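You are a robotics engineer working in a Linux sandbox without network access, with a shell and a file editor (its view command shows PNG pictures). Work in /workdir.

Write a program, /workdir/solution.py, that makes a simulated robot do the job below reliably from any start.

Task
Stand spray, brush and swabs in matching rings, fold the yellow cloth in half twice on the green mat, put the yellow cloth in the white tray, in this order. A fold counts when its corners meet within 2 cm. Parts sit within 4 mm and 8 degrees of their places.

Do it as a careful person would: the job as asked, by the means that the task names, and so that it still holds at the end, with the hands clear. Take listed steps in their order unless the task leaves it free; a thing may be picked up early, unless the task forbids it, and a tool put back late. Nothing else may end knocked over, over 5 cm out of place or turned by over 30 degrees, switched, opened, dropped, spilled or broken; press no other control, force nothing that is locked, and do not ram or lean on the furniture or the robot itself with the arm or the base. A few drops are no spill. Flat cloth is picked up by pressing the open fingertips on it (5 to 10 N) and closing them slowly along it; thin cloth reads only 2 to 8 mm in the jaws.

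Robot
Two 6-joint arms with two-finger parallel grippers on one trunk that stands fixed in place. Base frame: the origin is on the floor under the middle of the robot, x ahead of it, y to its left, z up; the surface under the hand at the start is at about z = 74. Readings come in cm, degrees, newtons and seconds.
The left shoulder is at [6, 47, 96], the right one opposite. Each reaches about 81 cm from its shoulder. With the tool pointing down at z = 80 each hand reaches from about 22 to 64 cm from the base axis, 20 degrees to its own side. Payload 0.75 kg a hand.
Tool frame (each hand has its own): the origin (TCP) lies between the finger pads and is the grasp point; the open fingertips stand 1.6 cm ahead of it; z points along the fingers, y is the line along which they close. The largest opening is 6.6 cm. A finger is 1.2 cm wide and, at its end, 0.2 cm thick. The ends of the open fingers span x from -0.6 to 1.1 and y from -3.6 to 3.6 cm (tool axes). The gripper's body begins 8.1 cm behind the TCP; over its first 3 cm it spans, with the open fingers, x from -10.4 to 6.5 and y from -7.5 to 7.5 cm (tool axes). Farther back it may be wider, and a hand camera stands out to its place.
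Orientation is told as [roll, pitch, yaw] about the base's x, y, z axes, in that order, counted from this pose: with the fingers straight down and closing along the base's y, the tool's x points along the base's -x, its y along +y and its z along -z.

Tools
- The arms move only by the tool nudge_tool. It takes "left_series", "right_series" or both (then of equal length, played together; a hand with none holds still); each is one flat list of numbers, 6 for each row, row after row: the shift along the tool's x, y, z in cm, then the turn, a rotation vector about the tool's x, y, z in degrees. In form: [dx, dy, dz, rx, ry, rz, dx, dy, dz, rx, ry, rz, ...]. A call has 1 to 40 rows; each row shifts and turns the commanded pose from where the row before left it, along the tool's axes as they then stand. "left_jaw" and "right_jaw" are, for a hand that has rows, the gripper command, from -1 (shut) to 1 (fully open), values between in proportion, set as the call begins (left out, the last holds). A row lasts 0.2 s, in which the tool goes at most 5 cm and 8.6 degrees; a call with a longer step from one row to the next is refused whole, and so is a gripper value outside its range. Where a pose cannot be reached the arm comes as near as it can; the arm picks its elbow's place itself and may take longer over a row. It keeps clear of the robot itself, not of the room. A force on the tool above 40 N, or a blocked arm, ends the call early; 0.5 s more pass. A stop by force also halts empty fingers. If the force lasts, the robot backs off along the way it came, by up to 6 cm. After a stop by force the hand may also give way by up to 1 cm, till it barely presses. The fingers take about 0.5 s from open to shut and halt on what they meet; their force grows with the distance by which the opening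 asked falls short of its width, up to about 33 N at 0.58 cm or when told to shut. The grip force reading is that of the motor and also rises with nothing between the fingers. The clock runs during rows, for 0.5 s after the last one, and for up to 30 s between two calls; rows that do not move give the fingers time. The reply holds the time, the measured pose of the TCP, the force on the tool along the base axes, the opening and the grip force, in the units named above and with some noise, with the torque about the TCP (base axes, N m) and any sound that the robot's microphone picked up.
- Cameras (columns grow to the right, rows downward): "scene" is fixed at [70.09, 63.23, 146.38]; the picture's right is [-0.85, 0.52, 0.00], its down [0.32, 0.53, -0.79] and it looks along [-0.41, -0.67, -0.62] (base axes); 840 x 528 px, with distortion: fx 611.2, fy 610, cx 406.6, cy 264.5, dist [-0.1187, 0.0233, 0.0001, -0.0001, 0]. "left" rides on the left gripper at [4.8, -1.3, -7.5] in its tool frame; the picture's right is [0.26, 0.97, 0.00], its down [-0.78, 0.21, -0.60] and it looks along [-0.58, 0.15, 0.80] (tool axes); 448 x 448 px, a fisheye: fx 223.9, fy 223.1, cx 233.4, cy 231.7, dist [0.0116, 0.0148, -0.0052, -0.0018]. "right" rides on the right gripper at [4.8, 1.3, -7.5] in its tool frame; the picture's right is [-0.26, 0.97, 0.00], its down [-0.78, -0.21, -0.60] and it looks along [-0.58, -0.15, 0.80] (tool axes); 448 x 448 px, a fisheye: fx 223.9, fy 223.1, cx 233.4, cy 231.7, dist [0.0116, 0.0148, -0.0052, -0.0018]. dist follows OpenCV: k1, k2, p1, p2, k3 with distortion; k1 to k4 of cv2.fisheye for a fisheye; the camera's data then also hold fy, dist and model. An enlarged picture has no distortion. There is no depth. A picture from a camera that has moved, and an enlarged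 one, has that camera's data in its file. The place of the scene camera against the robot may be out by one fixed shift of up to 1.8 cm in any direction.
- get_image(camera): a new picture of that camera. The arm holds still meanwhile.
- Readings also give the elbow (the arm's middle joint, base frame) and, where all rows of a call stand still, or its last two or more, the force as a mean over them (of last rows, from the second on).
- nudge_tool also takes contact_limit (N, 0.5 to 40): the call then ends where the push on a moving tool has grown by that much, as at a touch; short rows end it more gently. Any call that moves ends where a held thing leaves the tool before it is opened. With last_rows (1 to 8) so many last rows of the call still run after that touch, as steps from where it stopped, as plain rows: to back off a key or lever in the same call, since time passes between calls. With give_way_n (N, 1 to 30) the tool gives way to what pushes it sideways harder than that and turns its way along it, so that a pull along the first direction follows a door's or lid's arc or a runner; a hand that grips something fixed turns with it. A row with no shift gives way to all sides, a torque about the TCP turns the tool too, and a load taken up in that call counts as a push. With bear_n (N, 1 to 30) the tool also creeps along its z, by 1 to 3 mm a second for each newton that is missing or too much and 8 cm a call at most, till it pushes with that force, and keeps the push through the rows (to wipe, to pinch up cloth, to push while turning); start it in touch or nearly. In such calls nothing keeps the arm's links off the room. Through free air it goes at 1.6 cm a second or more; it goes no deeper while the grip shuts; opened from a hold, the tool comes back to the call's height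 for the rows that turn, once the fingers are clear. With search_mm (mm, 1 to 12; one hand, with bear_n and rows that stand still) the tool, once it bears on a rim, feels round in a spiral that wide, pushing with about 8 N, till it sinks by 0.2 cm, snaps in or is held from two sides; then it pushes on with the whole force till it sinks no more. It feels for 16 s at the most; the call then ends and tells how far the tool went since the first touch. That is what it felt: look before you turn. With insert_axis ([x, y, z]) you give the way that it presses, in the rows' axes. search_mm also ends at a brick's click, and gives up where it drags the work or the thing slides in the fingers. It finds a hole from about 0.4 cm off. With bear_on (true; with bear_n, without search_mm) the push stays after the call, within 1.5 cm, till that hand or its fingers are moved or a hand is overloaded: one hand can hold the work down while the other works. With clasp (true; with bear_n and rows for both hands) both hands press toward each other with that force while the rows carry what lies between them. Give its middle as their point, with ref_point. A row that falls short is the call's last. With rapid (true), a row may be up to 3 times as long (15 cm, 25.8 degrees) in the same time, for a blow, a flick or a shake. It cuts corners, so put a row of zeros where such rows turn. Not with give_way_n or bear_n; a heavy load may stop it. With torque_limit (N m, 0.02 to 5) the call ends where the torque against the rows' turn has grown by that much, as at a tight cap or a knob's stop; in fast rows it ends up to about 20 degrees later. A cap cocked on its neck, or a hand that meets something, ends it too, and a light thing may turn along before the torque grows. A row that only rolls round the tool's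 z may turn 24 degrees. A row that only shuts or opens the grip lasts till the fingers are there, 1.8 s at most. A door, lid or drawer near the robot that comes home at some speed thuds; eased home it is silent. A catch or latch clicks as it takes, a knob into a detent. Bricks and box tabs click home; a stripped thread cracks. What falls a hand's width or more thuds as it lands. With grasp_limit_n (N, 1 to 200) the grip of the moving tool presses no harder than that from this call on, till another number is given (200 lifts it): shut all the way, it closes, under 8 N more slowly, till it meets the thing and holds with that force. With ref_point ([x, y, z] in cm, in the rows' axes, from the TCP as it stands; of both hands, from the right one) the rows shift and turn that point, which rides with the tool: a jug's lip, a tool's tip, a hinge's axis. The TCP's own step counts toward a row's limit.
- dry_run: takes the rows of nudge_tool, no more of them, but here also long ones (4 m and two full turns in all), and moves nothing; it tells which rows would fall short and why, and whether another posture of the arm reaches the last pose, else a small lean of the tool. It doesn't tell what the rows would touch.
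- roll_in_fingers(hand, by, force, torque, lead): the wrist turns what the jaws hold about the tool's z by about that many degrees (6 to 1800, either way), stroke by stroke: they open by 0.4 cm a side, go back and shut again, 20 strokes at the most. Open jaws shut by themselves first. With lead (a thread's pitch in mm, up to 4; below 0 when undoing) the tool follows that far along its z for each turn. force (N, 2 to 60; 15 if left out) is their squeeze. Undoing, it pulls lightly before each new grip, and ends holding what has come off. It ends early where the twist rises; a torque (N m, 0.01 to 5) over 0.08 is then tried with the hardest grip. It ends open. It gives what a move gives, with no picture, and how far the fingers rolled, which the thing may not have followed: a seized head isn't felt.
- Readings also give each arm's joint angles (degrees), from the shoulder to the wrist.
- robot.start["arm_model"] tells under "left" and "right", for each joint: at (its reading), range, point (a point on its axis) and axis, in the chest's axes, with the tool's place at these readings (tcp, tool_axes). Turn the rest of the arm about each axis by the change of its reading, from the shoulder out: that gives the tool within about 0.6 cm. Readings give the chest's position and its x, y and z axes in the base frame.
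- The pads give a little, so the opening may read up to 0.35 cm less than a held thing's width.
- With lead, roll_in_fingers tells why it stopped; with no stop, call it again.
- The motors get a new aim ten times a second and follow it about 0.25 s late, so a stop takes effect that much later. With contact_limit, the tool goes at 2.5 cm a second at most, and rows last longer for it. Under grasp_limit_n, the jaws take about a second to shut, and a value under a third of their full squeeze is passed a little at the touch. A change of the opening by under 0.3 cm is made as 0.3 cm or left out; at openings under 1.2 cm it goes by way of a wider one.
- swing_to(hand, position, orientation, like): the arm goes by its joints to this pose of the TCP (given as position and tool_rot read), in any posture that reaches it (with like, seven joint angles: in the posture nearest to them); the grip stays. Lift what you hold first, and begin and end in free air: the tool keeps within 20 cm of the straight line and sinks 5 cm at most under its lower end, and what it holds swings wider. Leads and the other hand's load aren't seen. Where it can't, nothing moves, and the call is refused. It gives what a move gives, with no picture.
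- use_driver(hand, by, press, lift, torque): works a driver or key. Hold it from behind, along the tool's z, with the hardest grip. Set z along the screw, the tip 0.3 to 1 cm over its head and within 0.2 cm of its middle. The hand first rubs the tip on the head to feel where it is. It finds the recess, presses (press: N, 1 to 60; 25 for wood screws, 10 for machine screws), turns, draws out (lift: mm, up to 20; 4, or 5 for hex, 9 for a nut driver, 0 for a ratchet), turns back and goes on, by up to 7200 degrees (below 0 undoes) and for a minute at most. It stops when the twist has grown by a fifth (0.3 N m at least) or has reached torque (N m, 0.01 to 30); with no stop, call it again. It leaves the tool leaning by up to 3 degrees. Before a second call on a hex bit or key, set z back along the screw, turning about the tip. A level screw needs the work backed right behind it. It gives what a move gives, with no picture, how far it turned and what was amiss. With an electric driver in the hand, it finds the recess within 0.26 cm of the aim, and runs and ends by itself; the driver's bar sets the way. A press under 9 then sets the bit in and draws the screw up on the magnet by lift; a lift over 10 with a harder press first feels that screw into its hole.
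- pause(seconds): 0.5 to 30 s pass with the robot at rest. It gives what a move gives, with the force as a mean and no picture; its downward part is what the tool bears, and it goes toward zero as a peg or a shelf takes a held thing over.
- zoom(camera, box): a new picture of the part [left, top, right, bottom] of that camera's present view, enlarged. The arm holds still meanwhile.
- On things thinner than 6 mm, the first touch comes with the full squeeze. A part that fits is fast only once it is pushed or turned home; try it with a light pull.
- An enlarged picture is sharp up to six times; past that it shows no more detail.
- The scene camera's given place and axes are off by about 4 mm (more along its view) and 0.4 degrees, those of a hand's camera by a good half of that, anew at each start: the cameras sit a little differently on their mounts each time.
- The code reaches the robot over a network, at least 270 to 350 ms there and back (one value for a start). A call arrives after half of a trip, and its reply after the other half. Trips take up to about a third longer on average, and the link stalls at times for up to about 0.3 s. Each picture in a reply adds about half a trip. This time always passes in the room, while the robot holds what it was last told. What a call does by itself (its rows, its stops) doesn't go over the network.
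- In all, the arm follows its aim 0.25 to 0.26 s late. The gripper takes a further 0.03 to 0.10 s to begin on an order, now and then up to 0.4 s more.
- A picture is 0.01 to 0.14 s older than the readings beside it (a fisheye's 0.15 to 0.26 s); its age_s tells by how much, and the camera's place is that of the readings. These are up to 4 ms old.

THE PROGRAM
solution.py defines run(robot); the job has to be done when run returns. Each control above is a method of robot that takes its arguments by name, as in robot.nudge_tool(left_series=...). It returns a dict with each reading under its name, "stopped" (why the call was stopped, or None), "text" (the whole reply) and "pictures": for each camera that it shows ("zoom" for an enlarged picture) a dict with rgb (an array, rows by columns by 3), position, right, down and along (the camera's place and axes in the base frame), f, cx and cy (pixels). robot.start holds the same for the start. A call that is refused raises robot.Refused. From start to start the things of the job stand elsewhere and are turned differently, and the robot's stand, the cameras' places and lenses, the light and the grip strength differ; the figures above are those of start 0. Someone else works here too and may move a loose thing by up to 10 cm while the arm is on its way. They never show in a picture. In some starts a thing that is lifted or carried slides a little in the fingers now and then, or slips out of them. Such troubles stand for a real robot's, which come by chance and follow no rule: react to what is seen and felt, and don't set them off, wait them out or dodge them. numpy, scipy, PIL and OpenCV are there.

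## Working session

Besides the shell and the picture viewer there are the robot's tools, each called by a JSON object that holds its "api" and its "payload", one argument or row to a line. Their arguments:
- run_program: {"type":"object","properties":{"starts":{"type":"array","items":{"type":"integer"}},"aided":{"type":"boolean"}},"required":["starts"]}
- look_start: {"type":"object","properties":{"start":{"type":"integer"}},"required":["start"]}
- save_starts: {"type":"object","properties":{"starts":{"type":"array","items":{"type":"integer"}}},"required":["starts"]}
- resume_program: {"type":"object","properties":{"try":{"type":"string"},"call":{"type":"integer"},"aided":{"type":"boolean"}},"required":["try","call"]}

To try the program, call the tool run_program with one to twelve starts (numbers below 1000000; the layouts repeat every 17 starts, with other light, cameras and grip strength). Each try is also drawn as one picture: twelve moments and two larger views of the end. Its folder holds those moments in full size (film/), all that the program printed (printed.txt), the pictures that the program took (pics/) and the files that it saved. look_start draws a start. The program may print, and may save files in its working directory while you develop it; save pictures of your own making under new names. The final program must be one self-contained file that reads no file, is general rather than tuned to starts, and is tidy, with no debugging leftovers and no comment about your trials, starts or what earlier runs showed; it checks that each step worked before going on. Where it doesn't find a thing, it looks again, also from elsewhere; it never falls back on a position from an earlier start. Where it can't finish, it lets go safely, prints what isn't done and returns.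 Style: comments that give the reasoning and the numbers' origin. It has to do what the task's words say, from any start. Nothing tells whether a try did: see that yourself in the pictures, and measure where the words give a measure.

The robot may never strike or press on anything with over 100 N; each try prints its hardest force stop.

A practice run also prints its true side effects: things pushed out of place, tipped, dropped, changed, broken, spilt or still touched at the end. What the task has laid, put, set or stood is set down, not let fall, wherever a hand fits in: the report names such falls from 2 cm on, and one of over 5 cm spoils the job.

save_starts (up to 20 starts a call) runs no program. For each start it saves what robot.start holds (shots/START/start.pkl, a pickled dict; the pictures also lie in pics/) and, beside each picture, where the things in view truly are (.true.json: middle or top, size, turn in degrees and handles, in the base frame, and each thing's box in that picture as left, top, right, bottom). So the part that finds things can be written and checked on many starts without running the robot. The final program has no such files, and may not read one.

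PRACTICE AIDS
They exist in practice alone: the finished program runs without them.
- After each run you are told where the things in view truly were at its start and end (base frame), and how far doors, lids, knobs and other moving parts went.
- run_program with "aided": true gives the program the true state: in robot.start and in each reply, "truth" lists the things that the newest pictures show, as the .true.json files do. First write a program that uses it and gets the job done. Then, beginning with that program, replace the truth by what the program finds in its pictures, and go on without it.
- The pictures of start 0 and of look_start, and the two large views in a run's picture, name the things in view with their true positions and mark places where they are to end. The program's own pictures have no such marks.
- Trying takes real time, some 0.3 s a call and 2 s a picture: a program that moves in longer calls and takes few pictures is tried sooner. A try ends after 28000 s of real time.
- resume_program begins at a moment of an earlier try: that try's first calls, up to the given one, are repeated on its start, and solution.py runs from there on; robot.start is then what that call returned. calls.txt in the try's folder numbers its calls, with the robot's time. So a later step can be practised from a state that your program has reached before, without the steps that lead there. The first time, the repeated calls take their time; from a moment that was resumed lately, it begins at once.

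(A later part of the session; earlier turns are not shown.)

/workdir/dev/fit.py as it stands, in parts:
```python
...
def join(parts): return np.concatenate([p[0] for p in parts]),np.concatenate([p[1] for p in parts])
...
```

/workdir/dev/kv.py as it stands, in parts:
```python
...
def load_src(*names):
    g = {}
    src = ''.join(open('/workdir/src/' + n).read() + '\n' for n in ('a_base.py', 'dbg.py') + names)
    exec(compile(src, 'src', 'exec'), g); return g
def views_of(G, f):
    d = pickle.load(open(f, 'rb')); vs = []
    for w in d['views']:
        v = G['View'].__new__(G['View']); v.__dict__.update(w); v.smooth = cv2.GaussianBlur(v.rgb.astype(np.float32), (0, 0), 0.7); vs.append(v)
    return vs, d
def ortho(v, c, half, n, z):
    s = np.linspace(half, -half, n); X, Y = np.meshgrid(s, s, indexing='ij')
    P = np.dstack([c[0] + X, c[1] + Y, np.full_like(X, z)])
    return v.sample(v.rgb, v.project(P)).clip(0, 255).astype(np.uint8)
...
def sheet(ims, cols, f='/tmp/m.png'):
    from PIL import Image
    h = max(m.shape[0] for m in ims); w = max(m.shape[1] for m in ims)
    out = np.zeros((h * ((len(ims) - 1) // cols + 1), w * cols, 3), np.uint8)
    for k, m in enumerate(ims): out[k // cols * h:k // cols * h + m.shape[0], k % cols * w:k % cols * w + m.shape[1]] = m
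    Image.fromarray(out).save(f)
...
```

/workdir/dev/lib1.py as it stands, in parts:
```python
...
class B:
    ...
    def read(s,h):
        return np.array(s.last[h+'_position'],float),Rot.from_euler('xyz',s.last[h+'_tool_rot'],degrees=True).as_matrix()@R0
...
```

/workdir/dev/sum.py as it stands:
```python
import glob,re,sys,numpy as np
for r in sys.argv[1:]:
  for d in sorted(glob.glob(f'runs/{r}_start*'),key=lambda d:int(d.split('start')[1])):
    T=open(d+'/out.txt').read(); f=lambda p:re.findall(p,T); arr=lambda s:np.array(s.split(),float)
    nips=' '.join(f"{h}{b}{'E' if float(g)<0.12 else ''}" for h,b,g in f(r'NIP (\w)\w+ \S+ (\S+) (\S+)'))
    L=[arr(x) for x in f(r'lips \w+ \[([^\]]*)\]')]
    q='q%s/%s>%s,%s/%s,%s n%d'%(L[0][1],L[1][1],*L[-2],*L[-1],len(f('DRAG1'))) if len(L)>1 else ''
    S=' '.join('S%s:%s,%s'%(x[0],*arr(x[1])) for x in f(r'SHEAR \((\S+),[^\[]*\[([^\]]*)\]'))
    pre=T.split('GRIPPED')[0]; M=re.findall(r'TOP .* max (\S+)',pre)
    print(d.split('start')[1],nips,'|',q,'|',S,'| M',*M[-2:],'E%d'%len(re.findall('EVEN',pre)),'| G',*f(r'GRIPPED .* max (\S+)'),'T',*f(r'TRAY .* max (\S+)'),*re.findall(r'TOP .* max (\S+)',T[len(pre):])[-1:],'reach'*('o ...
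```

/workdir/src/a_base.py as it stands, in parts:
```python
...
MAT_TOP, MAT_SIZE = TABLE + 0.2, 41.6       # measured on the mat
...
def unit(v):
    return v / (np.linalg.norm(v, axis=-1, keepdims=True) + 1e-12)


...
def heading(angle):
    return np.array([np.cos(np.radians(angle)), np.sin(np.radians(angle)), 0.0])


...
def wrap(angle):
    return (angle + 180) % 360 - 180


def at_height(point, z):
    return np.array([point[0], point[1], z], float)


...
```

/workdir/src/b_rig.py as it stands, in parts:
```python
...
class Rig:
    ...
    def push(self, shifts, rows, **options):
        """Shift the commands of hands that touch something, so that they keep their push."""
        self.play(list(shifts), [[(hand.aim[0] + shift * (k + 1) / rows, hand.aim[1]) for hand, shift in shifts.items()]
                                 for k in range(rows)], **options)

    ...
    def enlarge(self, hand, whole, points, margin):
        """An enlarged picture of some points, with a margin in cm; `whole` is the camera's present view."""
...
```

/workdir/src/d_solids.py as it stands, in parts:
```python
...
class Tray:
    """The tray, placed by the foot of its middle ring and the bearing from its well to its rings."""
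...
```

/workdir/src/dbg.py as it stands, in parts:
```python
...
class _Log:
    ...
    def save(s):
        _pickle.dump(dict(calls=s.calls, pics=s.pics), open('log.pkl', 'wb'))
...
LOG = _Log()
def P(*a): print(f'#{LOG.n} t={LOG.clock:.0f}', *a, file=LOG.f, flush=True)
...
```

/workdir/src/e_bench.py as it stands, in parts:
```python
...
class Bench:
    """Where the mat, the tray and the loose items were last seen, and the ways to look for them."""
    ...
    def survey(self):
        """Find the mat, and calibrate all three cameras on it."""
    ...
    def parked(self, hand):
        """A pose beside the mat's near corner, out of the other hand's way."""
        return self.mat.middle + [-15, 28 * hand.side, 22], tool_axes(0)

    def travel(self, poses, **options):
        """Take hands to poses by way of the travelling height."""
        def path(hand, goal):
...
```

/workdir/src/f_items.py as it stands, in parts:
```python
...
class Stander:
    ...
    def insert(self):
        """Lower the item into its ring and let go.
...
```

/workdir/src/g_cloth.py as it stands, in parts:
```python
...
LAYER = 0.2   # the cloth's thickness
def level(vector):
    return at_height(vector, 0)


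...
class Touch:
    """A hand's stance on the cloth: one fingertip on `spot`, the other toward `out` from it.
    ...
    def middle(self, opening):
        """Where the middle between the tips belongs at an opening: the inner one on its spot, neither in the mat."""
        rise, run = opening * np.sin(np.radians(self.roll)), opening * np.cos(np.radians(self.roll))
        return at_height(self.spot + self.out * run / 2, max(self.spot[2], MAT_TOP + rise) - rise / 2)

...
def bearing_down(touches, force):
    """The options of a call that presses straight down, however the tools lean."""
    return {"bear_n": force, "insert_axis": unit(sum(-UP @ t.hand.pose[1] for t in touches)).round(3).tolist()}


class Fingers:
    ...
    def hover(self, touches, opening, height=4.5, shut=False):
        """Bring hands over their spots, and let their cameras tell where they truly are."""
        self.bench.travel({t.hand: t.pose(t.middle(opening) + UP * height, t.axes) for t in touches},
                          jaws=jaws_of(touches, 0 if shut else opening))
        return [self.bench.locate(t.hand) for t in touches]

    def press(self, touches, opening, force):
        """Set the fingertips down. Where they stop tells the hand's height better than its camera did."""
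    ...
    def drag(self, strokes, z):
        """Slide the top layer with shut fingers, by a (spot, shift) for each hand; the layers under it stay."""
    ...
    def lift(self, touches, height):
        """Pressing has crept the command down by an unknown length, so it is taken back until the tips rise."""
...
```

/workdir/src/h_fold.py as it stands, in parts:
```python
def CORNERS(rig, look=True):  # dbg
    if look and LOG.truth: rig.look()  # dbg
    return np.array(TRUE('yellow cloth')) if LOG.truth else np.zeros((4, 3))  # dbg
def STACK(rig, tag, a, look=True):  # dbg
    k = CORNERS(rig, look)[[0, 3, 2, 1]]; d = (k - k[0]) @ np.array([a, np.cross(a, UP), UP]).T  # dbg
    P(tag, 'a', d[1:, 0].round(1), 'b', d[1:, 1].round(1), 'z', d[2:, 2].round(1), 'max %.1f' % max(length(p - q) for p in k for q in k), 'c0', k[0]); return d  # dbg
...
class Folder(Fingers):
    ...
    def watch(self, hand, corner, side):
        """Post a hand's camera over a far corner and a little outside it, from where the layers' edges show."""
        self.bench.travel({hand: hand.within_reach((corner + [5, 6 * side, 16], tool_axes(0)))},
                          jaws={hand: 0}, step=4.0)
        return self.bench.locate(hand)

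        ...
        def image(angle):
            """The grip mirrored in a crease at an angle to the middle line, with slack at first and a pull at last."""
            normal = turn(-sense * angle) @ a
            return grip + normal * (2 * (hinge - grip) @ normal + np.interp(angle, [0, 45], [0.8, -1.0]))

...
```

```bash
cd /workdir; grep -E "TOP|  top|EVEN|APART|UNDONE|lips|DRAG1|PINCH|SHEAR|Trou|Err|text" runs/060_start1383/out.txt | cut -c1-130
```

```text
#30 t=141 PINCHED -24 0.34 d 3.2
#31 t=141 SHEAR (2.9, 2, 30, 5) [0. 0.] [0. 0.] [0.4 0.7]
#35 t=153 TOP a [ 0.2 -1.6 -2.4] b [0.  0.6 0.4] z [1.9 1.6] max 3.0 c0 [45.7 22.1 74.3]
#35 t=153   top [-3.1  0.5  0.   0. ]
#38 t=156 TOP a [ 0.2 -0.2 -1. ] b [0.  0.3 0.1] z [2.1 1.8] max 2.1 c0 [45.7 22.1 74.3]
#38 t=156   top [-1.7  0.2  0.   0. ]
#41 t=159 TOP a [ 0.2  0.4 -0.3] b [ 0.   0.2 -0.1] z [2.4 2.1] max 2.4 c0 [45.7 22.1 74.3]
#41 t=159   top [-1.   0.1  0.   0. ]
#41 t=159 APART 0.9
#47 t=176 UNDONE a [ -0.3 -31.8 -29.7] b [-0.  -2.5 -3.3] z [0. 0.] max 31.9 c0 [45.9 21.1 74.3]
#55 t=185   lips left [-0.3  0. ] [-0.   0.2  0.2 -0. ]
#59 t=189   lips right [-2.1  1. ] [ 0.1 -0.   0.4  0.5]
#75 t=215 PINCHED -28 0.32 d 3.2
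#76 t=215 SHEAR (2.9, 2, 30, 5) [0. 0.] [-0.  -0.1] [-2.1  1. ]
#80 t=227 TOP a [-0.3 -0.4 -2.5] b [-0.1  0.5 -0.5] z [0.6 0.5] max 2.6 c0 [45.9 21.1 74.3]
#80 t=227   top [-2.7 -0.5 -0.   1. ]
#83 t=230 TOP a [-0.3  0.5 -1.5] b [-0.1  0.7 -0.4] z [0.8 0.6] max 2.3 c0 [45.9 21.1 74.3]
#83 t=230   top [-1.8 -0.5  0.4  1.2]
#83 t=230 APART 2.3
#89 t=247 UNDONE a [ -0.3 -30.1 -27.2] b [-0.2 -2.4 -3.6] z [0. 0.] max 30.2 c0 [45.9 18.1 74.3]
#97 t=255   lips left [-0.3 -0.2] [0.1 0.1 0.2 0. ]
#101 t=260   lips right [-2.9  1.3] [ 0.2 -0.1  0.4  0.9]
#112 t=279    text: stopped in row 2 (right hand): the force on the tool passed its limit at 44 N (the readings are from after the
#118 t=286 PINCHED -32 0.22 d 2.9
#119 t=286 SHEAR (2.9, 2, 30, 5) [0. 0.] [0. 0.] [-2.9  1.3]
#123 t=297 TOP a [-0.3  0.  -2.8] b [-0.2 -0.6 -1.2] z [2.3 0.6] max 3.4 c0 [45.9 18.1 74.3]
#123 t=297   top [-3.  -1.1  0.1  0. ]
#126 t=300 TOP a [-0.3  1.  -1.8] b [-0.2  0.4 -0.4] z [2.1 0.5] max 3.3 c0 [45.9 18.1 74.3]
#126 t=300   top [-1.9 -0.4  0.8  0.9]
#126 t=300 APART 2.7
#132 t=317 UNDONE a [ -0.3 -29.3 -28. ] b [-0.3 -2.8 -3.7] z [1.4 0. ] max 29.5 c0 [45.2 14.5 74.3]
#140 t=326   lips left [-0.3 -0.2] [ 0.1 -0.   0.1  0.2]
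#143 t=330   lips right None
#151 t=338   lips left [-0.3 -0.2] [ 0.1 -0.   1.3  1.4]
#154 t=342   lips right None
#162 t=350   lips left [-0.4 -0.2] [0.  0.1 1.4 1.3]
#165 t=355   lips right None
#173 t=362   lips left [-0.4 -0.2] [0.  0.1 0.2 0. ]
#176 t=367   lips right None
#184 t=375   lips left [-0.4 -0.2] [0.1 0.  1.  0.8]
#187 t=380   lips right None
#195 t=388   lips left [-0.4 -0.2] [0.1 0.  0.1 0.1]
#198 t=392   lips right None
#206 t=400   lips left [-0.4 -0.2] [0.1 0.1 1.1 0.9]
#209 t=404   lips right None
#217 t=412   lips left [-0.4 -0.2] [0.  0.1 0.1 0. ]
#220 t=416   lips right None
#220 t=416 Trouble the corners of the first fold don't meet
```

```bash
cd /workdir; cat > dev/t5.py <<'E'
import sys; sys.path.insert(0,'/workdir/dev')
from kv import *
G=load_src('b_rig.py','c_mat.py','d_solids.py','e_bench.py','f_items.py','g_cloth.py')
fs=sorted(glob.glob(sys.argv[1]+'/keep_*_see.pkl'))[1:3]
ims=[]
for f in fs:
    vs,d=views_of(G,f)
    for v in vs[1:]: ims.append(ortho(v,np.array([40,4.]),22,400,74.5))
sheet(ims,4)
E
python3 dev/t5.py runs/060_start1383
```

```text
(no output)
```

View /tmp/m.png

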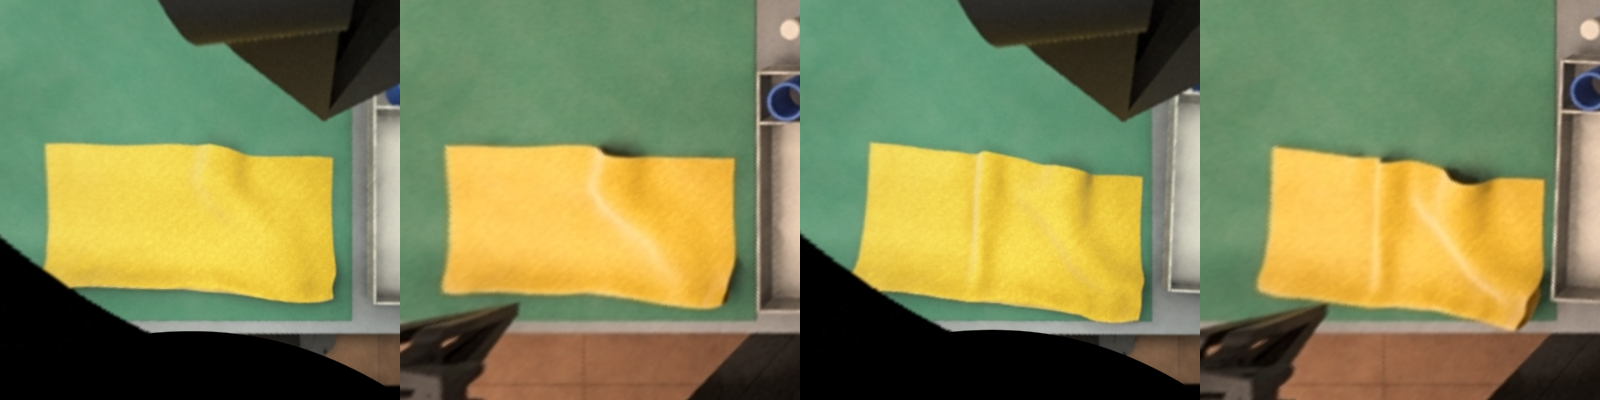

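```bash
cd /workdir; python3 dev/sum.py 050 057 | cut -c1-150; grep -h "^NIP" runs/050_start850/solution.py
```

```text
850  | q0.1/-0.1>0.2,0.1/0.4,0.0 n1 | S1.8:0.0,0.0 | M 0.9 0.8 E1 | G T  
868  | q3.6/1.9>0.8,0.7/0.6,2.0 n2 | S2.9:0.0,0.0 | M 2.3 2.4 E1 | G T  
886  | q0.6/0.2>0.2,0.4/0.3,0.9 n1 | S1.8:-0.1,-0.5 | M 2.7 2.6 E1 | G T  
904  | q0.0/0.2>0.4,0.1/0.6,1.1 n1 | S2.9:0.0,-0.2 | M 9.6 9.6 E1 | G T reach 
922  | q3.4/-0.2>0.2,0.6/0.3,0.2 n2 | S1.8:0.0,-0.2 | M 32.4 32.4 E1 | G T reach STUCK
940  | q0.0/0.0>0.3,0.0/0.5,0.2 n1 | S2.9:0.1,-0.2 | M 1.0 1.1 E1 | G T  
958  | q-3.1/0.1>0.1,0.3/0.3,0.3 n2 | S1.8:0.0,0.0 | M 15.8 15.8 E1 | G T reach 
976  | q-1.6/-0.1>0.2,0.1/0.2,0.2 n2 | S2.9:-0.0,-0.2 | M 14.5 14.5 E1 | G T reach 
994  | q-0.1/0.0>0.3,-0.1/0.5,0.7 n1 | S1.8:0.0,0.0 | M 12.9 12.9 E1 | G T reach 
1012  | q0.1/0.0>-0.1,0.2/0.4,0.5 n1 | S2.9:0.0,0.0 | M 1.8 1.8 E1 | G T  
1030  | q3.6/-0.1>0.4,0.8/0.5,0.6 n2 | S1.8:0.0,-0.1 | M 3.2 2.7 E1 | G T  
1048  | q-3.5/0.3>-0.5,0.4/-0.3,0.0 n1 | S2.9:0.0,0.0 S2.9:0.0,0.0 S2.9:0.0,0.0 | M 1.7 1.5 E1 | G T  
1293 l0.78 r-0.54 | q-2.6/3.3>-0.3,-0.3/0.1,0.2 n2 | S1.8:0.0,0.0 | M 1.9 1.4 E1 | G 1.4 T 1.4 1.4  
1311 l0.35 r0.15 | q-0.3/0.0>0.0,-0.4/0.2,0.2 n1 | S2.9:0.0,-0.1 | M 2.3 1.4 E2 | G 1.4 T 1.6 1.6  
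1329 l-0.67 r0.07 | q0.0/-0.1>0.5,0.0/0.6,0.6 n1 | S1.8:0.0,-0.4 | M 2.2 2.3 E2 | G 2.5 T 2.7 2.7  
1347 l-0.73 r0.1 | q2.8/0.0>0.1,0.3/0.3,0.2 n3 | S2.9:-0.1,-0.3 | M 0.8 0.8 E1 | G 0.9 T 1.1 1.1  
1365 l-0.62 r-0.06 | q2.9/0.0>0.3,0.2/0.6,0.7 n3 | S1.8:0.0,-0.1 | M 1.4 1.4 E1 | G 1.4 T 1.4 1.4  
1383 l0.25 r0.31 | q0.0/0.3>0.2,0.0/0.4,0.7 n1 | S2.9:0.0,-0.2 | M 2.4 2.4 E1 | G 2.4 T 2.2 2.2  
1401 l0.21 r-0.67 | q0.2/2.8>0.6,0.0/0.7,1.1 n2 | S1.8:-0.0,-0.3 | M 2.5 3.6 E2 | G T   the four corners of the cloth were not seen to mee
1419 l0.25 r-0.03 | q0.0/0.0>0.2,0.0/0.3,0.4 n1 | S2.9:0.0,0.0 | M 2.4 1.2 E1 | G 1.2 T 1.4 1.4  
1437 l-0.72 r0.64 | q2.9/-0.2>0.3,0.4/0.4,0.6 n3 | S1.8:0.0,-0.1 | M 1.3 1.2 E1 | G 1.4 T 1.4 1.4  
1455 l-0.52 r0.1 | q-0.2/0.1>0.3,0.0/0.5,0.7 n1 | S2.9:0.1,-0.2 | M 1.8 1.3 E1 | G 1.3 T 1.4 1.4  
1473 l0.54 r-0.39 | q0.1/3.1>-0.1,0.7/0.2,1.5 n7 | S1.8:0.0,0.0 S1.8:0.0,0.0 S1.8:0.0,0.0 S1.8:0.0,0.0 | M E0 | G T   the cloth could not be gripped f
1491 l-0.62 r0.5 | q2.9/-0.1>0.1,0.5/0.2,0.3 n3 | S2.9:0.0,0.0 | M 3.2 3.2 E3 | G 3.2 T 3.4 2.7  
NIP = 3.75           # fingers this far apart raise one ridge; from farther apart it may rise beside their middle
```

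```bash
cd /workdir; grep -n -E "^V|V\[|out *=" src/x_swing.py src/x_all.py src/x_shear.py | cut -c1-220; for r in 028 030 032 034 036 038 040 041 042; do d=$(ls -d runs/${r}_* | head -1); echo $r $(ls -d runs/${r}_* | wc -l) $(grep -m1 -E "^V *=" $d/solution.py | cut -c1-260); done
```

```text
src/x_swing.py:53:        self.press(ts, W, V['force']); self.gather(ts, V['force']); self.lift(ts, 2.0)
src/x_swing.py:110:        hand = L if V['mode'][2] == 'l' else R; other = R if hand is L else L
src/x_swing.py:111:        sign = 1 if V['mode'][0] == 'R' else -1; order = [0, 3, 2, 1] if sign > 0 else [1, 2, 3, 0]
src/x_swing.py:120:        ang, d = V['grip']; out = -(a * np.cos(np.radians(ang)) + b * np.sin(np.radians(ang)))
src/x_swing.py:123:        g = level(t.spot); M = level(M); z0 = t.point[2]; h, phi0 = V['h'], V['phi']
src/x_swing.py:125:        def image(phi): n = normal(phi); return g + n * (2 * (M - g) @ n - V['loss'] * phi / phi0)
src/x_swing.py:130:            return g + (image(phi0) - g) * f + UP * (z0 + (MAT_TOP + h - z0) * f + V['H'] * np.sin(np.pi * x)), turn(UP * yaw1 * f) @ t.rolled(t.roll * (1 - f))
src/x_swing.py:147:V = dict(force=8, mode=('RLl', 'LRl', 'RLr')[VAR % 3], grip=((45, 3.6), (45, 2.6), (0, 3.0), (22, 3.2))[VAR // 3 % 4], h=2.3, phi=45, H=6, loss=1.0)
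src/x_swing.py:151:        P('V', *[V[k] for k in ('mode', 'grip')]); bench = Bench(robot); bench.survey(); F = Folder(bench)
src/x_all.py:53:        self.press(ts, W, V['force']); self.gather(ts, V['force']); self.lift(ts, 2.0)
src/x_all.py:72:        ts = self.nip(list(rig.hands), sheet, V['skew']) if V['both'] else self.nip([bench.left], sheet, V['skew']) + self.nip([bench.right], sheet, V['skew'])
src/x_all.py:121:        ts = self.pinch({L: sheet.rim(a + right * V['e'], -away), R: sheet.rim(a + right * (wide - 2.4), -away)}, -away, {L: 90, R: -90}, V['d'], 2, V['roll'], 7, {L: range(34, 43, 2), R: range(20, 5, -2
src/x_all.py:123:        ends = {t: at_height(b + mirrored(level(t.spot - a), away) + away * V['over'] - right * 0.8, MAT_TOP + 1.1) for t in ts}
src/x_all.py:132:        self.shift(ts, away * V['free'][0] + UP * 0.3, 0.5, hold=1, jaws=jaws_of(ts, V['free'][1]))
src/x_all.py:133:        self.shift(ts, UP * 5.5 + away * V['free'][2])
src/x_all.py:137:        t = Touch(L, at_height(b + right * 1.6 - away * 6.5, MAT_TOP + 0.8), away, -90, V['wipe'], range(0, 43, 2)); self.hover([t], 0)
src/x_all.py:145:        rig.stay([L], V['hold'] * 5, **bearing_down([t], 12)); P('  iron at', rel(t, CORNERS(rig)[2]), t.lean); t.spot = t.point
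src/x_all.py:156:        roll, d, force = V['T']
src/x_all.py:160:        s = np.linalg.solve(np.c_[out[:2], u[:2]], (c1 - c0)[:2]); knee = c0 + out * s[0]; r = min(s); H = V['HT']; LR = V['LR']
src/x_all.py:170:        if V['back']:
src/x_all.py:171:            self.shift([t], -u * V['back'], 0.6, hold=1); STACK(rig, '  pushed', -u); self.shift([t], u * V['back'] * 0.5, 0.6, hold=1)
src/x_all.py:178:        c = CORNERS(rig, False); spot = c[2] + u * V['drag'][0] + heading(tray.yaw) * V['drag'][1]
src/x_all.py:179:        t = Touch(R, at_height(spot - heading(tray.yaw) * 1.5, TRAY_FLOOR + 0.7), heading(tray.yaw), -90); self.hover([t], 3.0); self.press([t], 3.0, V['drag'][2]); p = t.point
src/x_all.py:180:        rig.push({R: -u * 2.5}, 6, **bearing_down([t], V['drag'][2])); P('  dragged', (t.point - p) @ -u); t.spot = t.point; self.lift([t], 3); STACK(rig, 'DRAG', -u); P('  c3 moved', (CORNERS(rig, False
src/x_all.py:182:V = dict(both=1, skew=0, force=8, d=(5.8, 5.2, 5.8, 2.9)[VAR % 4], roll=(7, 9, 11, 9)[VAR % 4], over=0.3, e=3.0, free=(1.6, 4.0, 1.0), wipe=(-3, -7)[VAR // 4 % 2], hold=(2, 7)[VAR // 2 % 2])
src/x_all.py:186:        P('V', *[V[k] for k in ('d', 'roll', 'wipe', 'hold')]); bench = Bench(robot); bench.survey(); F = Folder(bench)
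src/x_shear.py:1:V = dict(bias=(0, 0), look=0, aim=1.2, roll=-12)
028 12
030 12
032 1
034 12 V = dict(both=VAR % 2, skew=(0, -5, -9)[VAR % 3], force=8, d=4.0, over=-1.0, iron=((0, 1), (2.5, 1), (0, 6), (2.5, 6))[VAR % 4],
036 12 V = dict(both=1, skew=0, force=8, d=(5.8, 5.2, 5.8, 2.9)[VAR % 4], roll=(7, 9, 11, 9)[VAR % 4], over=0.3, e=3.0, free=(1.6, 4.0, 1.0), wipe=(-3, -7)[VAR // 4 % 2], hold=(2, 7)[VAR // 2 % 2])
038 12 V = dict(force=8, mode=('RLl', 'LRl', 'RLr')[VAR % 3], grip=((45, 3.6), (45, 2.6), (0, 3.0), (22, 3.2))[VAR // 3 % 4], h=2.3, phi=45, H=6, loss=1.0)
040 12 V = dict(bias=((0.25, 0.45), (0.25, -0.4), (0.25, 0.45), (0.25, 1.5), (0.25, 0.45), (-0.7, 0.45))[VAR % 6], d=2.9, stop=3, goal=(-0.3, -0.1), T=((30, 1.6, 4), (40, 1.3, 4))[VAR // 2 % 2], HT=7, LR=(0, -12)[VAR // 4 % 2],
041 12 V = dict(bias=((0.6, 0.6), (0.75, 0.75), (0.9, 0.9), (0.6, 0.6), (1.05, 1.05), (0.75, 1.6))[VAR % 6], d=2.9, stop=3, goal=(-0.35, 0), T=((30, 1.6, 4), (20, 2.0, 4), (12, 2.4, 5))[VAR % 3], HT=7, R=0, LR=1,
042 9 V = dict(bias=(0, 0), LR=0)
```

```bash
cd /workdir; for s in 1383 1329 1455 1419 1311; do grep -E "lips|DRAG1|dragged" runs/057_start$s/out.txt | cut -d' ' -f3- | head -8 | cut -c1-100 | tr -s ' ' | tr '\n' '|'; echo; done;  for s in 850 904 994 1012 940; do grep -E "lips|DRAG1|dragged" runs/050_start$s/out.txt | cut -d' ' -f3- | head -8 | cut -c1-100 | tr -s ' ' | tr '\n' '|'; echo; done
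```

```text
 lips left [-0.7 0. ] [ 0.6 0.3 0.3 -0.2]| lips right [-0.6 0.3] [0. 0.1 0.3 0.1]|DRAG1 l[1. 0.3] r[1. 0.]| dragged [-0.2 -0.8] [ 0.1 -0.5]| dragged [-0.1 -0. ] [ 0.1 -0. ]| lips left [0.2 0. ] [-0.2 0.2 0.7 0.2]| lips right [0.4 0.7] [ 0.2 0.1 -0.1 -0.5]|
 lips left [-1. 0.] [ 1. 0.1 -0.5 -0.3]| lips right [-0.9 -0.1] [ 0. 0.1 0.4 -0.4]|DRAG1 l[1.5 0.4] r[1.5 0. ]| dragged [-0.3 -0.9] [ 0.1 -0.3]| dragged [0. 0.] [ 0.1 -0. ]| lips left [0.5 0. ] [-0.2 0.1 -0.4 -0.3]| lips right [0.6 0.6] [ 0.6 0.2 -1. -1.9]| dragged [-0.4 -0.1]|
 lips left [-0.7 -0.2] [ 0.6 0.2 -0.2 -0.6]| lips right [-0.6 0.1] [0. 0.1 0.5 0. ]|DRAG1 l[1.1 0.3] r[1.1 0. ]| dragged [-0.3 -1. ] [ 0.2 -0.5]| dragged [0.1 0. ] [ 0.2 -0.1]| lips left [0.3 0. ] [-0.2 0.2 0.1 -0.2]| lips right [0.5 0.7] [ 0.2 0.1 -0.1 -0.7]|
 lips left [-0.9 0. ] [ 0.7 0.2 -0.3 -0.5]| lips right [-0.8 0. ] [-0. 0.1 -0.1 -0.1]|DRAG1 l[1.3 0.4] r[1.3 0. ]| dragged [-0.4 -0.9] [ 0.3 -0.2]| dragged [-0.1 -0.1] [ 0.2 -0. ]| lips left [0.2 0. ] [-0.2 0.2 -0.1 -0.3]| lips right [0.3 0.4] [ 0.1 0.2 -0.8 -1.3]|
 lips left [-0.7 -0.3] [ 0.4 0.2 -0.4 -0.8]| lips right [-0.6 0. ] [0.1 0.1 0.2 0.2]|DRAG1 l[0.8 0.2] r[0.8 0. ]| dragged [-0.3 -0.8] [ 0.2 -0.3]| dragged [-0.2 -0.2] [ 0.1 -0.1]| dragged [-0.2 -0.1] [0.1 0. ]| lips left [ 0. -0.4] [-0.2 0.1 -0.2 -0.5]| lips right [0.2 0.2] [ 0.1 0.1 0.2 -0.3]|
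 lips left [-1. 0.1] [ 0.8 0.2 0. -0.2]| lips right [-0.9 -0.1] [-0. 0.1 0. -0.2]|DRAG1 l[1.4 0.4] r[ 1.4 -0. ]| dragged [-0.2 -0.8] [ 0.1 -0.6]| dragged [-0.1 0. ] [0. 0.]| lips left [0.2 0.1] [-0.3 0.2 0.2 -0.2]| lips right [0.4 0. ] [ 0.1 0.2 -1.5 -2.1]|
 lips left [-0.7 0. ] [ 0.5 0.2 -0.4 -0.4]| lips right [-0.6 0.2] [0. 0.1 0.1 0.2]|DRAG1 l[1. 0.3] r[ 1. -0.]| dragged [-0.3 -1. ] [ 0.3 -0.2]| dragged [-0. 0.1] [ 0.2 -0.1]| lips left [0.4 0.1] [-0.2 0.1 -0.1 -0.3]| lips right [0.6 1.1] [ 0.5 0. -0.2 -0.2]|
 lips left [-0.9 -0.1] [ 0.8 0.2 -0.3 -0.6]| lips right [-0.8 0. ] [ 0. 0.1 -0.1 -0.1]|DRAG1 l[1.3 0.4] r[1.3 0. ]| dragged [-0.3 -0.6] [ 0.3 -0.5]| dragged [-0.1 -0.1] [ 0.2 -0.1]| lips left [ 0.3 -0.1] [-0.2 0.1 -0.1 -0.3]| lips right [0.5 0.7] [ 0.2 0.2 -0.9 -1.2]|
 lips left [-0.9 0.1] [ 0.7 0.2 -0.1 -0.4]| lips right [-0.8 0. ] [0. 0.1 0.3 0.2]|DRAG1 l[1.2 0.4] r[1.2 0. ]| dragged [-0.3 -0.9] [ 0.1 -0.4]| dragged [-0.1 0.1] [0.1 0. ]| lips left [-0.1 0.2] [-0.1 0.1 -0.1 -0. ]| lips right [0.4 0.5] [ 0.1 0.1 -0.5 -0.9]|
 lips left [-0.9 0. ] [ 0.8 0.2 -0.2 -0.3]| lips right [-0.8 0. ] [0. 0.1 0.5 0.1]|DRAG1 l[1.3 0.4] r[1.3 0. ]| dragged [-0.4 -0.9] [-0.1 -0.4]| dragged [-0.3 -0.2] [ 0. -0.]| dragged [-0.1 0. ] [0. 0.]| lips left [0.3 0. ] [-0.2 0.2 0.1 -0. ]| lips right [0.5 0.2] [ 0.1 0.2 -1. -1.9]|
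```

```bash
cd /workdir; cat > dev/s3.py <<'E'
import glob,re,sys,os,numpy as np
arr=lambda s:np.array(s.split(),float)
for r in sys.argv[1:]:
  out=[]
  for d in sorted(glob.glob(f'runs/{r}_start*'),key=lambda d:int(d.split('start')[1])):
    if not os.path.exists(d+'/out.txt'): continue
    T=open(d+'/out.txt').read().split('GRIPPED')[0].split('UNDONE')[0]
    M=[m for m in re.finditer(r'TOP a \[([^\]]*)\] b \[([^\]]*)\]',T.split('EVEN')[0])]
    if not M: continue
    pre=T[:M[0].start()]; g=re.findall(r'PINCHED (\S+) (\S+)(?: d (\S+))?',pre); S=re.findall(r'SHEAR (\([^)]*\))?.*\[([^\]]*)\]',pre); L=re.findall(r'lips right \[([^\]]*)\]',pre)
    a,b=arr(M[-1][1]),arr(M[-1][2])
    if not g or not a.any(): continue
    p=arr(L[-1])[1] if L else arr(S[-1][1])[1]
    out.append(f"{(S[-1][0] if S else '').replace(' ','').replace(',2,',',')}g{g[-1][1]} d{g[-1][2]} p{p} δ{b[1]-b[2]-p:.1f}")
  if out: print(r, ' | '.join(sorted(out)))
E
python3 dev/s3.py 042 043 044 045 046 047 050 051 052 053 054 055 056 057 058 059 060 | cut -c1-800
```

```text
043 g0.23 d2.8 p-0.7 δ0.8 | g0.24 d2.9 p-0.6 δ0.6 | g0.27 d3.0 p-0.9 δ0.7
044 g0.19 d2.7 p-0.9 δ1.6 | g0.23 d2.8 p-0.6 δ0.5 | g0.23 d3.1 p-0.6 δ-1.7 | g0.24 d2.8 p-0.8 δ-2.1 | g0.24 d2.8 p-0.8 δ0.6 | g0.24 d3.0 p-0.6 δ-1.4 | g0.25 d2.8 p-0.8 δ0.6 | g0.25 d3.0 p-0.7 δ-1.0 | g0.26 d2.9 p-1.4 δ0.2 | g0.27 d2.8 p-0.6 δ-0.9 | g0.29 d3.0 p-0.7 δ0.4 | g0.3 d2.9 p-0.8 δ-0.8
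046 g0.22 d2.7 p0.1 δ-0.2 | g0.22 d2.8 p0.2 δ-0.4 | g0.23 d2.8 p0.2 δ-1.0 | g0.24 d2.8 p0.7 δ-0.6 | g0.24 d2.9 p0.2 δ-0.2 | g0.25 d2.9 p0.3 δ-0.1 | g0.25 d2.9 p0.3 δ-0.3 | g0.26 d2.9 p1.1 δ-0.6 | g0.26 d3.0 p0.8 δ-0.4 | g0.28 d3.1 p0.7 δ-0.7
047 g0.22 d2.9 p0.5 δ1.5 | g0.23 d2.9 p0.3 δ0.1 | g0.23 d2.9 p0.6 δ-0.8 | g0.24 d2.5 p0.3 δ-0.1 | g0.24 d2.7 p0.1 δ-0.1 | g0.24 d2.9 p0.0 δ0.0 | g0.24 d2.9 p0.4 δ-0.9 | g0.24 d3.1 p1.1 δ-0.3 | g0.25 d2.8 p-0.1 δ0.5 | g0.25 d2.9 p0.4 δ-0.5 | g0.25 d3.1 p1.3 δ-0.5 | g0.74 d2.7 p0.4 δ-0.4
050 (1.8,35,4)g0.19 d2.1 p0.3 δ0.3 | (1.8,35,4)g0.2 d2.2 p0.7 δ-0.1 | (1.8,35,4)g0.23 d2.4 p0.0 δ0.5 | (1.8,35,4)g0.25 d2.4 p0.6 δ0.5 | (1.8,35,4)g0.26 d1.9 p0.9 δ-0.4 | (1.8,35,4)g0.28 d1.9 p0.2 δ0.8 | (2.9,30,5)g0.18 d3.2 p0.0 δ0.2 | (2.9,30,5)g0.22 d3.3 p0.5 δ0.1 | (2.9,30,5)g0.23 d3.1 p1.1 δ-0.3 | (2.9,30,5)g0.23 d3.3 p0.2 δ0.4 | (2.9,30,5)g0.24 d3.2 p0.2 δ0.1 | (2.9,30,5)g0.28 d3.3 p2.0 δ-0.6
056 (2.9,30,5)g0.19 d3.2 p0.4 δ-0.2
057 (1.8,35,4)g0.19 d1.9 p1.1 δ1.2 | (1.8,35,4)g0.21 d2.4 p0.6 δ1.5 | (1.8,35,4)g0.23 d2.3 p0.6 δ-0.2 | (1.8,35,4)g0.23 d2.4 p0.2 δ-0.3 | (1.8,35,4)g0.29 d1.9 p0.7 δ0.1 | (2.9,30,5)g0.23 d3.3 p0.7 δ1.1 | (2.9,30,5)g0.23 d3.4 p0.7 δ-0.4 | (2.9,30,5)g0.24 d3.0 p0.2 δ0.2 | (2.9,30,5)g0.25 d3.2 p0.2 δ-1.1 | (2.9,30,5)g0.34 d3.2 p0.4 δ-0.4 | (2.9,30,5)g0.36 d3.2 p0.3 δ-1.1
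058 (2.9,30,5)g0.22 d3.2 p0.7 δ2.0
059 (2.9,30,5)g0.27 d3.2 p0.7 δ-0.6
060 (2.9,30,5)g0.34 d3.2 p0.7 δ-0.4
```

```bash
cd /workdir; ls runs/058_start1383/ | grep dbg_ | tr '\n' ' '; python3 - <<'E'
import sys; sys.path.insert(0,'/workdir/dev')
from kv import *
from PIL import Image
fs=sorted(glob.glob('/workdir/runs/058_start1383/dbg_*_r?.png'))
sheet([np.array(Image.open(f).resize((400,400))) for f in fs[:4]],4)
E
```

```text
dbg_012_map.png dbg_032_sa.png dbg_034_ra.png dbg_037_sa.png dbg_039_ra.png dbg_042_sa.png dbg_044_ra.png dbg_047_sa.png dbg_049_ra.png dbg_052_sb.png dbg_054_rb.png dbg_055_top.png dbg_058_top.png dbg_061_top.png dbg_064_top.png dbg_072_top.png 
```

View /tmp/m.png

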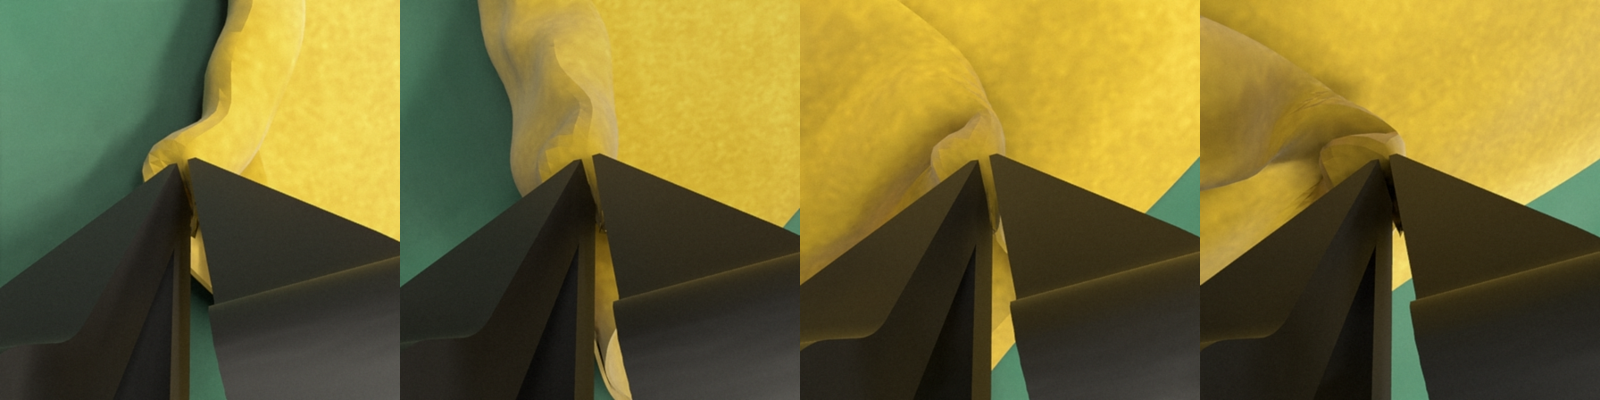

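```bash
cd /workdir; sed -n 107,145p src/x_swing.py | cut -c1-260; for d in $(ls -d runs/038_* runs/037_* runs/039_*); do echo $(grep -E " V " $d/out.txt | cut -d' ' -f4- | cut -c1-60) $(grep -E "PINCHED" $d/out.txt | head -1| cut -d' ' -f4-|cut -c1-30) $(grep -E " max " $d/out.txt | tail -1 | cut -d' ' -f3- | cut -c1-70); done
```

```text
    def second_fold(self):
        bench, rig = self.bench, self.rig; L, R = rig.hands
        sheet = self.see(2); c = STRIP(rig, 'FOLD1', sheet.away, False)
        hand = L if V['mode'][2] == 'l' else R; other = R if hand is L else L
        sign = 1 if V['mode'][0] == 'R' else -1; order = [0, 3, 2, 1] if sign > 0 else [1, 2, 3, 0]
        a, b = sheet.left * sign, sheet.away
        def stack(tag, look=True):
            k = CORNERS(rig, look)[order]; d = (k - k[0]) @ np.array([a, b, UP]).T
            P(tag, 'a', d[1:, 0].round(1), 'b', d[1:, 1].round(1), 'z', d[2:, 2].round(1), 'max %.1f' % max(length(p - q) for p in k for q in k)); return d
        mid = sheet.middle; M = sheet.rim(mid, -b)
        ends = [sheet.rim(M + b * 4, a * s) for s in (1, -1)]; Ln = (ends[0] - ends[1]) @ a
        O = M + a * ((ends[1] - M) @ a); M = O + a * Ln / 2; P('  O', O, round(Ln, 1))
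        bench.travel({other: (np.array([30, other.side * 40, TABLE + 22.0]), tool_axes(0))}, step=4.0)
        ang, d = V['grip']; out = -(a * np.cos(np.radians(ang)) + b * np.sin(np.radians(ang)))
        rim = O + b * 2.4 * (1 - ang / 45) - out * 0.5 * ang / 45
        t = self.pinch(hand, rim, out, (90 if sign > 0 else -90) if hand is R and False else 0, d, 2, 10, 7, ang < 10)
        g = level(t.spot); M = level(M); z0 = t.point[2]; h, phi0 = V['h'], V['phi']
        def normal(phi): return a * np.cos(np.radians(phi)) + b * np.sin(np.radians(phi))
        def image(phi): n = normal(phi); return g + n * (2 * (M - g) @ n - V['loss'] * phi / phi0)
        line = np.cross(UP, t.out); n0 = normal(phi0); yaw1 = wrap(bearing(mirrored(line, n0)) - bearing(line))
        if abs(yaw1) > 89: yaw1 = -90 * sign
        def over(t, x):
            f = (1 - np.cos(np.pi * x)) / 2
            return g + (image(phi0) - g) * f + UP * (z0 + (MAT_TOP + h - z0) * f + V['H'] * np.sin(np.pi * x)), turn(UP * yaw1 * f) @ t.rolled(t.roll * (1 - f))
        def swing(t, x):
            return image(phi0 * (1 - x)) + UP * (MAT_TOP + h - (h - 1.4) * smooth_step(x * 4 - 3)), turn(UP * (yaw1 + 2 * wrap(bearing(normal(phi0 * (1 - x))) - bearing(n0)))) @ t.rolled(0)
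        def shot(tag):
            v = rig.look(); LOG.image(rig.enlarge(None, v, [M + b * 9 + UP * MAT_TOP], 20).rgb, tag)
        self.follow([t], over, np.linspace(0.05, 1, 20)); shot('s2')
        self.follow([t], swing, np.linspace(0.05, 0.5, 10)); shot('s3')
        self.follow([t], swing, np.linspace(0.55, 1, 10)); shot('s4'); e = stack('HELD', False); P('  moved', level(CORNERS(rig, False)[order[0]] - c[order[0]]), hand.opening)
        for _ in range(2):
            ea, eb = ((e[2] + e[3] - e[1]) / 2)[:2]; move = -b * eb + a * (-ea - eb)
            if np.hypot(ea, eb) < 0.5 or np.hypot(ea, eb) > 5: break
            p = t.point; self.shift([t], move, 0.5, hold=1); P('  steer', np.round([move @ a, move @ b, (t.point - p) @ a, (t.point - p) @ b], 1)); e = stack('STEER')
        rig.stay([hand], 3, jaws={hand: 2.6}); self.shift([t], UP * 6)
        stack('FOLD2')
        bench.travel({hand: (at_height(M + a * 8 + b * 4 - heading(90) * 0, TABLE + 17), tool_axes(-20 * hand.side))}, jaws={hand: 6.6}, step=4.0)
        v = bench.locate(hand); z = rig.enlarge(hand, v, [M + a * 8 + b * 8 + UP * MAT_TOP], 11); LOG.image(z.rgb, 's5'); LOG.keep('fold2', v, z)
end 2.5 45 0 0.27 d 3.0 FOLD2 x [-0.5 0.4 1. ] y [-0.7 0.6 -1. ] z [0.2 0.3 0.3] max 1.7 to
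spine 2.5 45 -40 0.17 d 1.9 FOLD2 x [0.1 6.7 3.4] y [ -0.7 -26. -28.8] z [0.2 0. 0.4] max 29.0 t
diag 2.5 45 0 0.22 d 3.6 FOLD2 x [0. 0.8 1.3] y [-1.1 -1.6 -3.7] z [0.2 0.4 0.3] max 3.9 top 7
end 5 45 0 0.87 d 3.1 FOLD2 x [-0.2 0.1 -0.6] y [-0.8 -7.7 -7.3] z [0.2 0.9 0.7] max 7.8 to
spine 5 45
diag 5 45 0 0.28 d 3.5 FOLD2 x [0.2 2.3 2. ] y [-0.8 -1.9 -3.9] z [0.2 0. 0.3] max 4.4 top 7
RLl (0, 3.0)
LRl (0, 3.0) 0 0.24 d 2.5 FOLD2 a [0.8 3. 2.8] b [ 0. 0.2 -0.5] z [0.1 0.3] max 3.0
RLr (0, 3.0) 0 0.19 d 2.9 FOLD2 a [-0.1 1.2 0.2] b [-0.3 0.6 1.5] z [0. 0.] max 1.8
RLl (22, 3.2) 24 0.26 d 2.8 FOLD2 a [-0.9 0.2 -1.7] b [ 0.1 0.2 -0.2] z [0.3 0.5] max 2.0
LRl (45, 3.6) 0 0.29 d 3.8 FOLD2 a [0.3 0. 0.1] b [ 0. -0.1 0.8] z [0.3 0.5] max 0.9
LRl (22, 3.2) 0 0.3 d 3.2 FOLD2 a [1.1 1.9 1.8] b [ 0.1 -0.5 -0.4] z [0.3 0.5] max 2.0
RLr (22, 3.2) 0 0.23 d 3.2 FOLD2 a [0.4 4.1 1.7] b [-0.1 0.3 0.3] z [0. 0.2] max 4.1
RLl (45, 3.6)
RLr (45, 3.6) 0 0.24 d 3.5 FOLD2 a [-0.2 0.4 -1.3] b [-0.6 -0.3 -0.1] z [0.4 0.5] max 1.7
RLl (45, 2.6) 30 0.17 d 2.2 FOLD2 a [-0.6 0.2 -1.2] b [-0.3 -0.4 -0.1] z [0.4 0.5] max 1.4
LRl (45, 2.6) -12 0.23 d 2.7 FOLD2 a [0.7 0.3 0.5] b [ 0.3 -0.6 0.8] z [0.3 0.6] max 1.4
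RLr (45, 2.6) 0 0.27 d 2.7 FOLD2 a [-0.4 -0. -1.3] b [-0.7 -0.4 -0.5] z [0.4 0.5] max 1.5
2.6 (20, 2.2, 4) 0 0.18 d 2.5 TRAY a [ 0.6 -0.4 -1.3] b [-3. -1.2 -2.2] z [0.2 0.5] max 3.2 c0 [ 47
3.2 (20, 2.2, 4) 0 0.24 d 3.1 TRAY a [-0.4 -0.9 -2.2] b [-0.8 -0.4 -0.6] z [0.4 0.5] max 2.3 c0 [ 48
2.6 (30, 1.6, 4) -8 0.22 d 2.9 TRAY a [ 0.1 -0.7 -1.6] b [-1.4 -0.6 -0.8] z [0.4 0.5] max 1.9 c0 [ 48
3.2 (30, 1.6, 4)
2.6 (20, 2.2, 4) 0 0.25 d 2.6 TRAY a [ 0. -0.6 -1.7] b [-1.3 -0.8 -0.8] z [0.4 0.5] max 1.9 c0 [ 46
3.2 (30, 1.6, 4) 0 0.26 d 3.3 TRAY a [ 1.4 0.7 -0.2] b [-1.9 -0.8 -3.4] z [0.4 0.6] max 3.5 c0 [ 47
3.2 (20, 2.2, 4) 0 0.24 d 3.2 TRAY a [ 1.5 0.6 -0.8] b [-4.8 -1. -3.8] z [0.5 0.6] max 5.7 c0 [ 47
2.6 (20, 2.2, 4) 0 0.23 d 2.6 TRAY a [-1.1 -1.4 -2.9] b [-0.7 -0.7 -0.3] z [0.4 0.4] max 2.9 c0 [ 46
3.2 (20, 2.2, 4) 0 0.23 d 3.3 TRAY a [-0.4 -0.4 -2. ] b [-0.6 -1.1 -0.7] z [0.4 0.4] max 2.2 c0 [ 47
2.6 (30, 1.6, 4) 0 0.23 d 2.7 TRAY a [-0.4 0.3 -0.9] b [-0.9 0.4 0.4] z [0.2 0.4] max 1.5 c0 [ 45
2.6 (30, 1.6, 4) 0 0.26 d 2.9 FOLD2 a [1.2 0.9 0.8] b [-1.4 -1. -4.5] z [0.4 0.4] max 4.6 c0 [45.4
3.2 (30, 1.6, 4) 0 0.27 d 3.2 TRAY a [ 0.1 -0.3 -1.8] b [-1. -0.6 -0.4] z [0.4 0.4] max 2.0 c0 [ 47
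```

```bash
cd /workdir/src; tail -3 ../runs/058_start1383/calls.txt | cut -c1-100; grep -E "TOP|EVEN" ../runs/058_start1383/out.txt | tail -2; cat > x_even.py <<'E'
V = dict(bias=np.zeros(2), mode=MODE)
def run(robot):
    robot = LOG.wrap(robot)
    bench = Bench(robot); f = Folder(bench); rig = bench.rig
    try:
        bench.survey()
        bench.tray = Tray(bench.mat.middle + [4.6, -33.2, 0.2], 0, [])
        bench.travel({rig.right: bench.parked(rig.right)}, step=4.0)
        a, b = heading(90), heading(0); hand = rig.left
        for k in range(2):
            c = CORNERS(rig); STACK(rig, 'BEFORE', a, False); top, inner = c[1], c[2]
            way = unit(level(inner - top)); z = MAT_TOP + 4 * LAYER
            if V['mode'] == 'plain':
                f.drag({hand: (top - (a + b) * 2.5, b * 1.2)}, z)
            else:
                W = 4.6
                t = Touch(hand, at_height(inner - a * 2.0 - b * 0.5, z - 0.3), -b, 0, -3)
                f.hover([t], W); f.press([t], W, 6); P('pin', t.point - inner, t.lean); STACK(rig, 'PRESSED', a)
                opening = W
                for step in (W - 0.5, W - 1.0):
                    rig.push({hand: level(t.middle(step) - t.point)}, 3, jaws={hand: step}, grasp_limit_n=200, **bearing_down([t], 6))
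                f.lift([t], 3)
        STACK(rig, 'AFTER', a)
        v = f.watch(hand, c[0], 1); LOG.image(rig.enlarge(hand, v, [c[0] - (a + b) * 6], 10).rgb, 'end')
    except Trouble as trouble:
        P('Trouble', trouble)
    except Exception:
        import traceback; P('Error', traceback.format_exc()[-900:].replace('\n', ' '))
    LOG.save()
E
sed "s/MODE/'plain'/" x_even.py > x_tmp.py; ./mk.sh b_rig.py c_mat.py d_solids.py e_bench.py f_items.py g_cloth.py h_fold.py x_tmp.py
```

```text
129 188.7 s get_image
130 189.2 s zoom
131 190.2 s get_image
#73 t=188 TOP a [ 0.2 -1.3 -0.3] b [ 0.   2.4 -0.3] z [0.2 0.4] max 2.9 c0 [45.7 22.1 74.3]
#73 t=188 EVEN [0.6 0.2]
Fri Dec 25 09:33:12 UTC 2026
```

{"api": "resume_program", "payload": {
  "try": "057_start1329",
  "call": 89,
  "aided": true
}}

```text
start 1329: the program ran to its end; ended at 202 s after 25 calls; force stops 0; side effects: none; picture: runs/061_start1329/film.png
truly, at the start (base frame, cm): screen spray middle [63.0, -22.0, 79.6], turned 85.0 degrees; dust brush middle [58.3, -20.8, 78.2], turned 3.0 degrees; swab tube middle [67.3, -28.1, 78.0], turned 127.0 degrees; yellow cloth middle [45.0, 7.6, 74.3], its own corners [[26.8, 22.7, 74.3], [30.0, -9.4, 74.3], [62.2, -6.9, 74.3], [58.9, 25.3, 74.3]], 100% lying open; green mat top [47.3, 8.0, 74.2], turned 90.0 degrees; white tray top [39.1, -25.0, 74.4], turned 90.0 degrees; white tray middle [41.8, -25.0, 75.7], turned -90.0 degrees; battery cell middle [34.8, -43.0, 75.5], turned -90.0 degrees; battery cell middle [38.8, -43.0, 75.5], turned 90.0 degrees; battery cell middle [42.8, -43.0, 75.5], turned 90.0 degrees; battery cell middle [46.8, -43.0, 75.5], turned -90.0 degrees; cell rest middle [44.8, -43.0, 74.5], turned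 -90.0 degrees; battery cell middle [50.8, -43.0, 75.5], turned -90.0 degrees; battery cell middle [54.8, -43.0, 75.5], turned 90.0 degrees
truly, at the end (base frame, cm): screen spray middle [63.0, -22.0, 79.6], turned 85.0 degrees; dust brush middle [58.3, -20.8, 78.2], turned 3.0 degrees; swab tube middle [67.3, -28.1, 78.0], turned 127.0 degrees; yellow cloth middle [38.6, 14.8, 74.6], its own corners [[45.5, 22.2, 74.3], [47.6, 21.8, 74.5], [47.9, 21.9, 74.3], [45.6, 22.7, 74.5]], 29% lying open; green mat top [47.3, 8.0, 74.2], turned 90.0 degrees; white tray top [39.1, -25.0, 74.4], turned 90.0 degrees; white tray middle [41.8, -25.0, 75.7], turned -90.0 degrees; battery cell middle [34.8, -43.0, 75.5], turned -90.0 degrees; battery cell middle [38.8, -43.0, 75.5], turned 90.0 degrees; battery cell middle [42.8, -43.0, 75.5], turned 90.0 degrees; port board middle [48.8, 58.8, 75.6], turned -90.0 degrees; loudspeaker middle [54.7, 58.8, 75.7], turned -90.0 degrees; cell rest middle [44.8, -43.0, 74.5], turned -90.0 degrees; battery cell middle [46.8, -43.0, 75.5], turned -90.0 degrees; battery cell middle [50.8, -43.0, 75.5], turned -90.0 degrees; vibration motor middle [54.7, 62.8, 75.7], turned -90.0 degrees
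```

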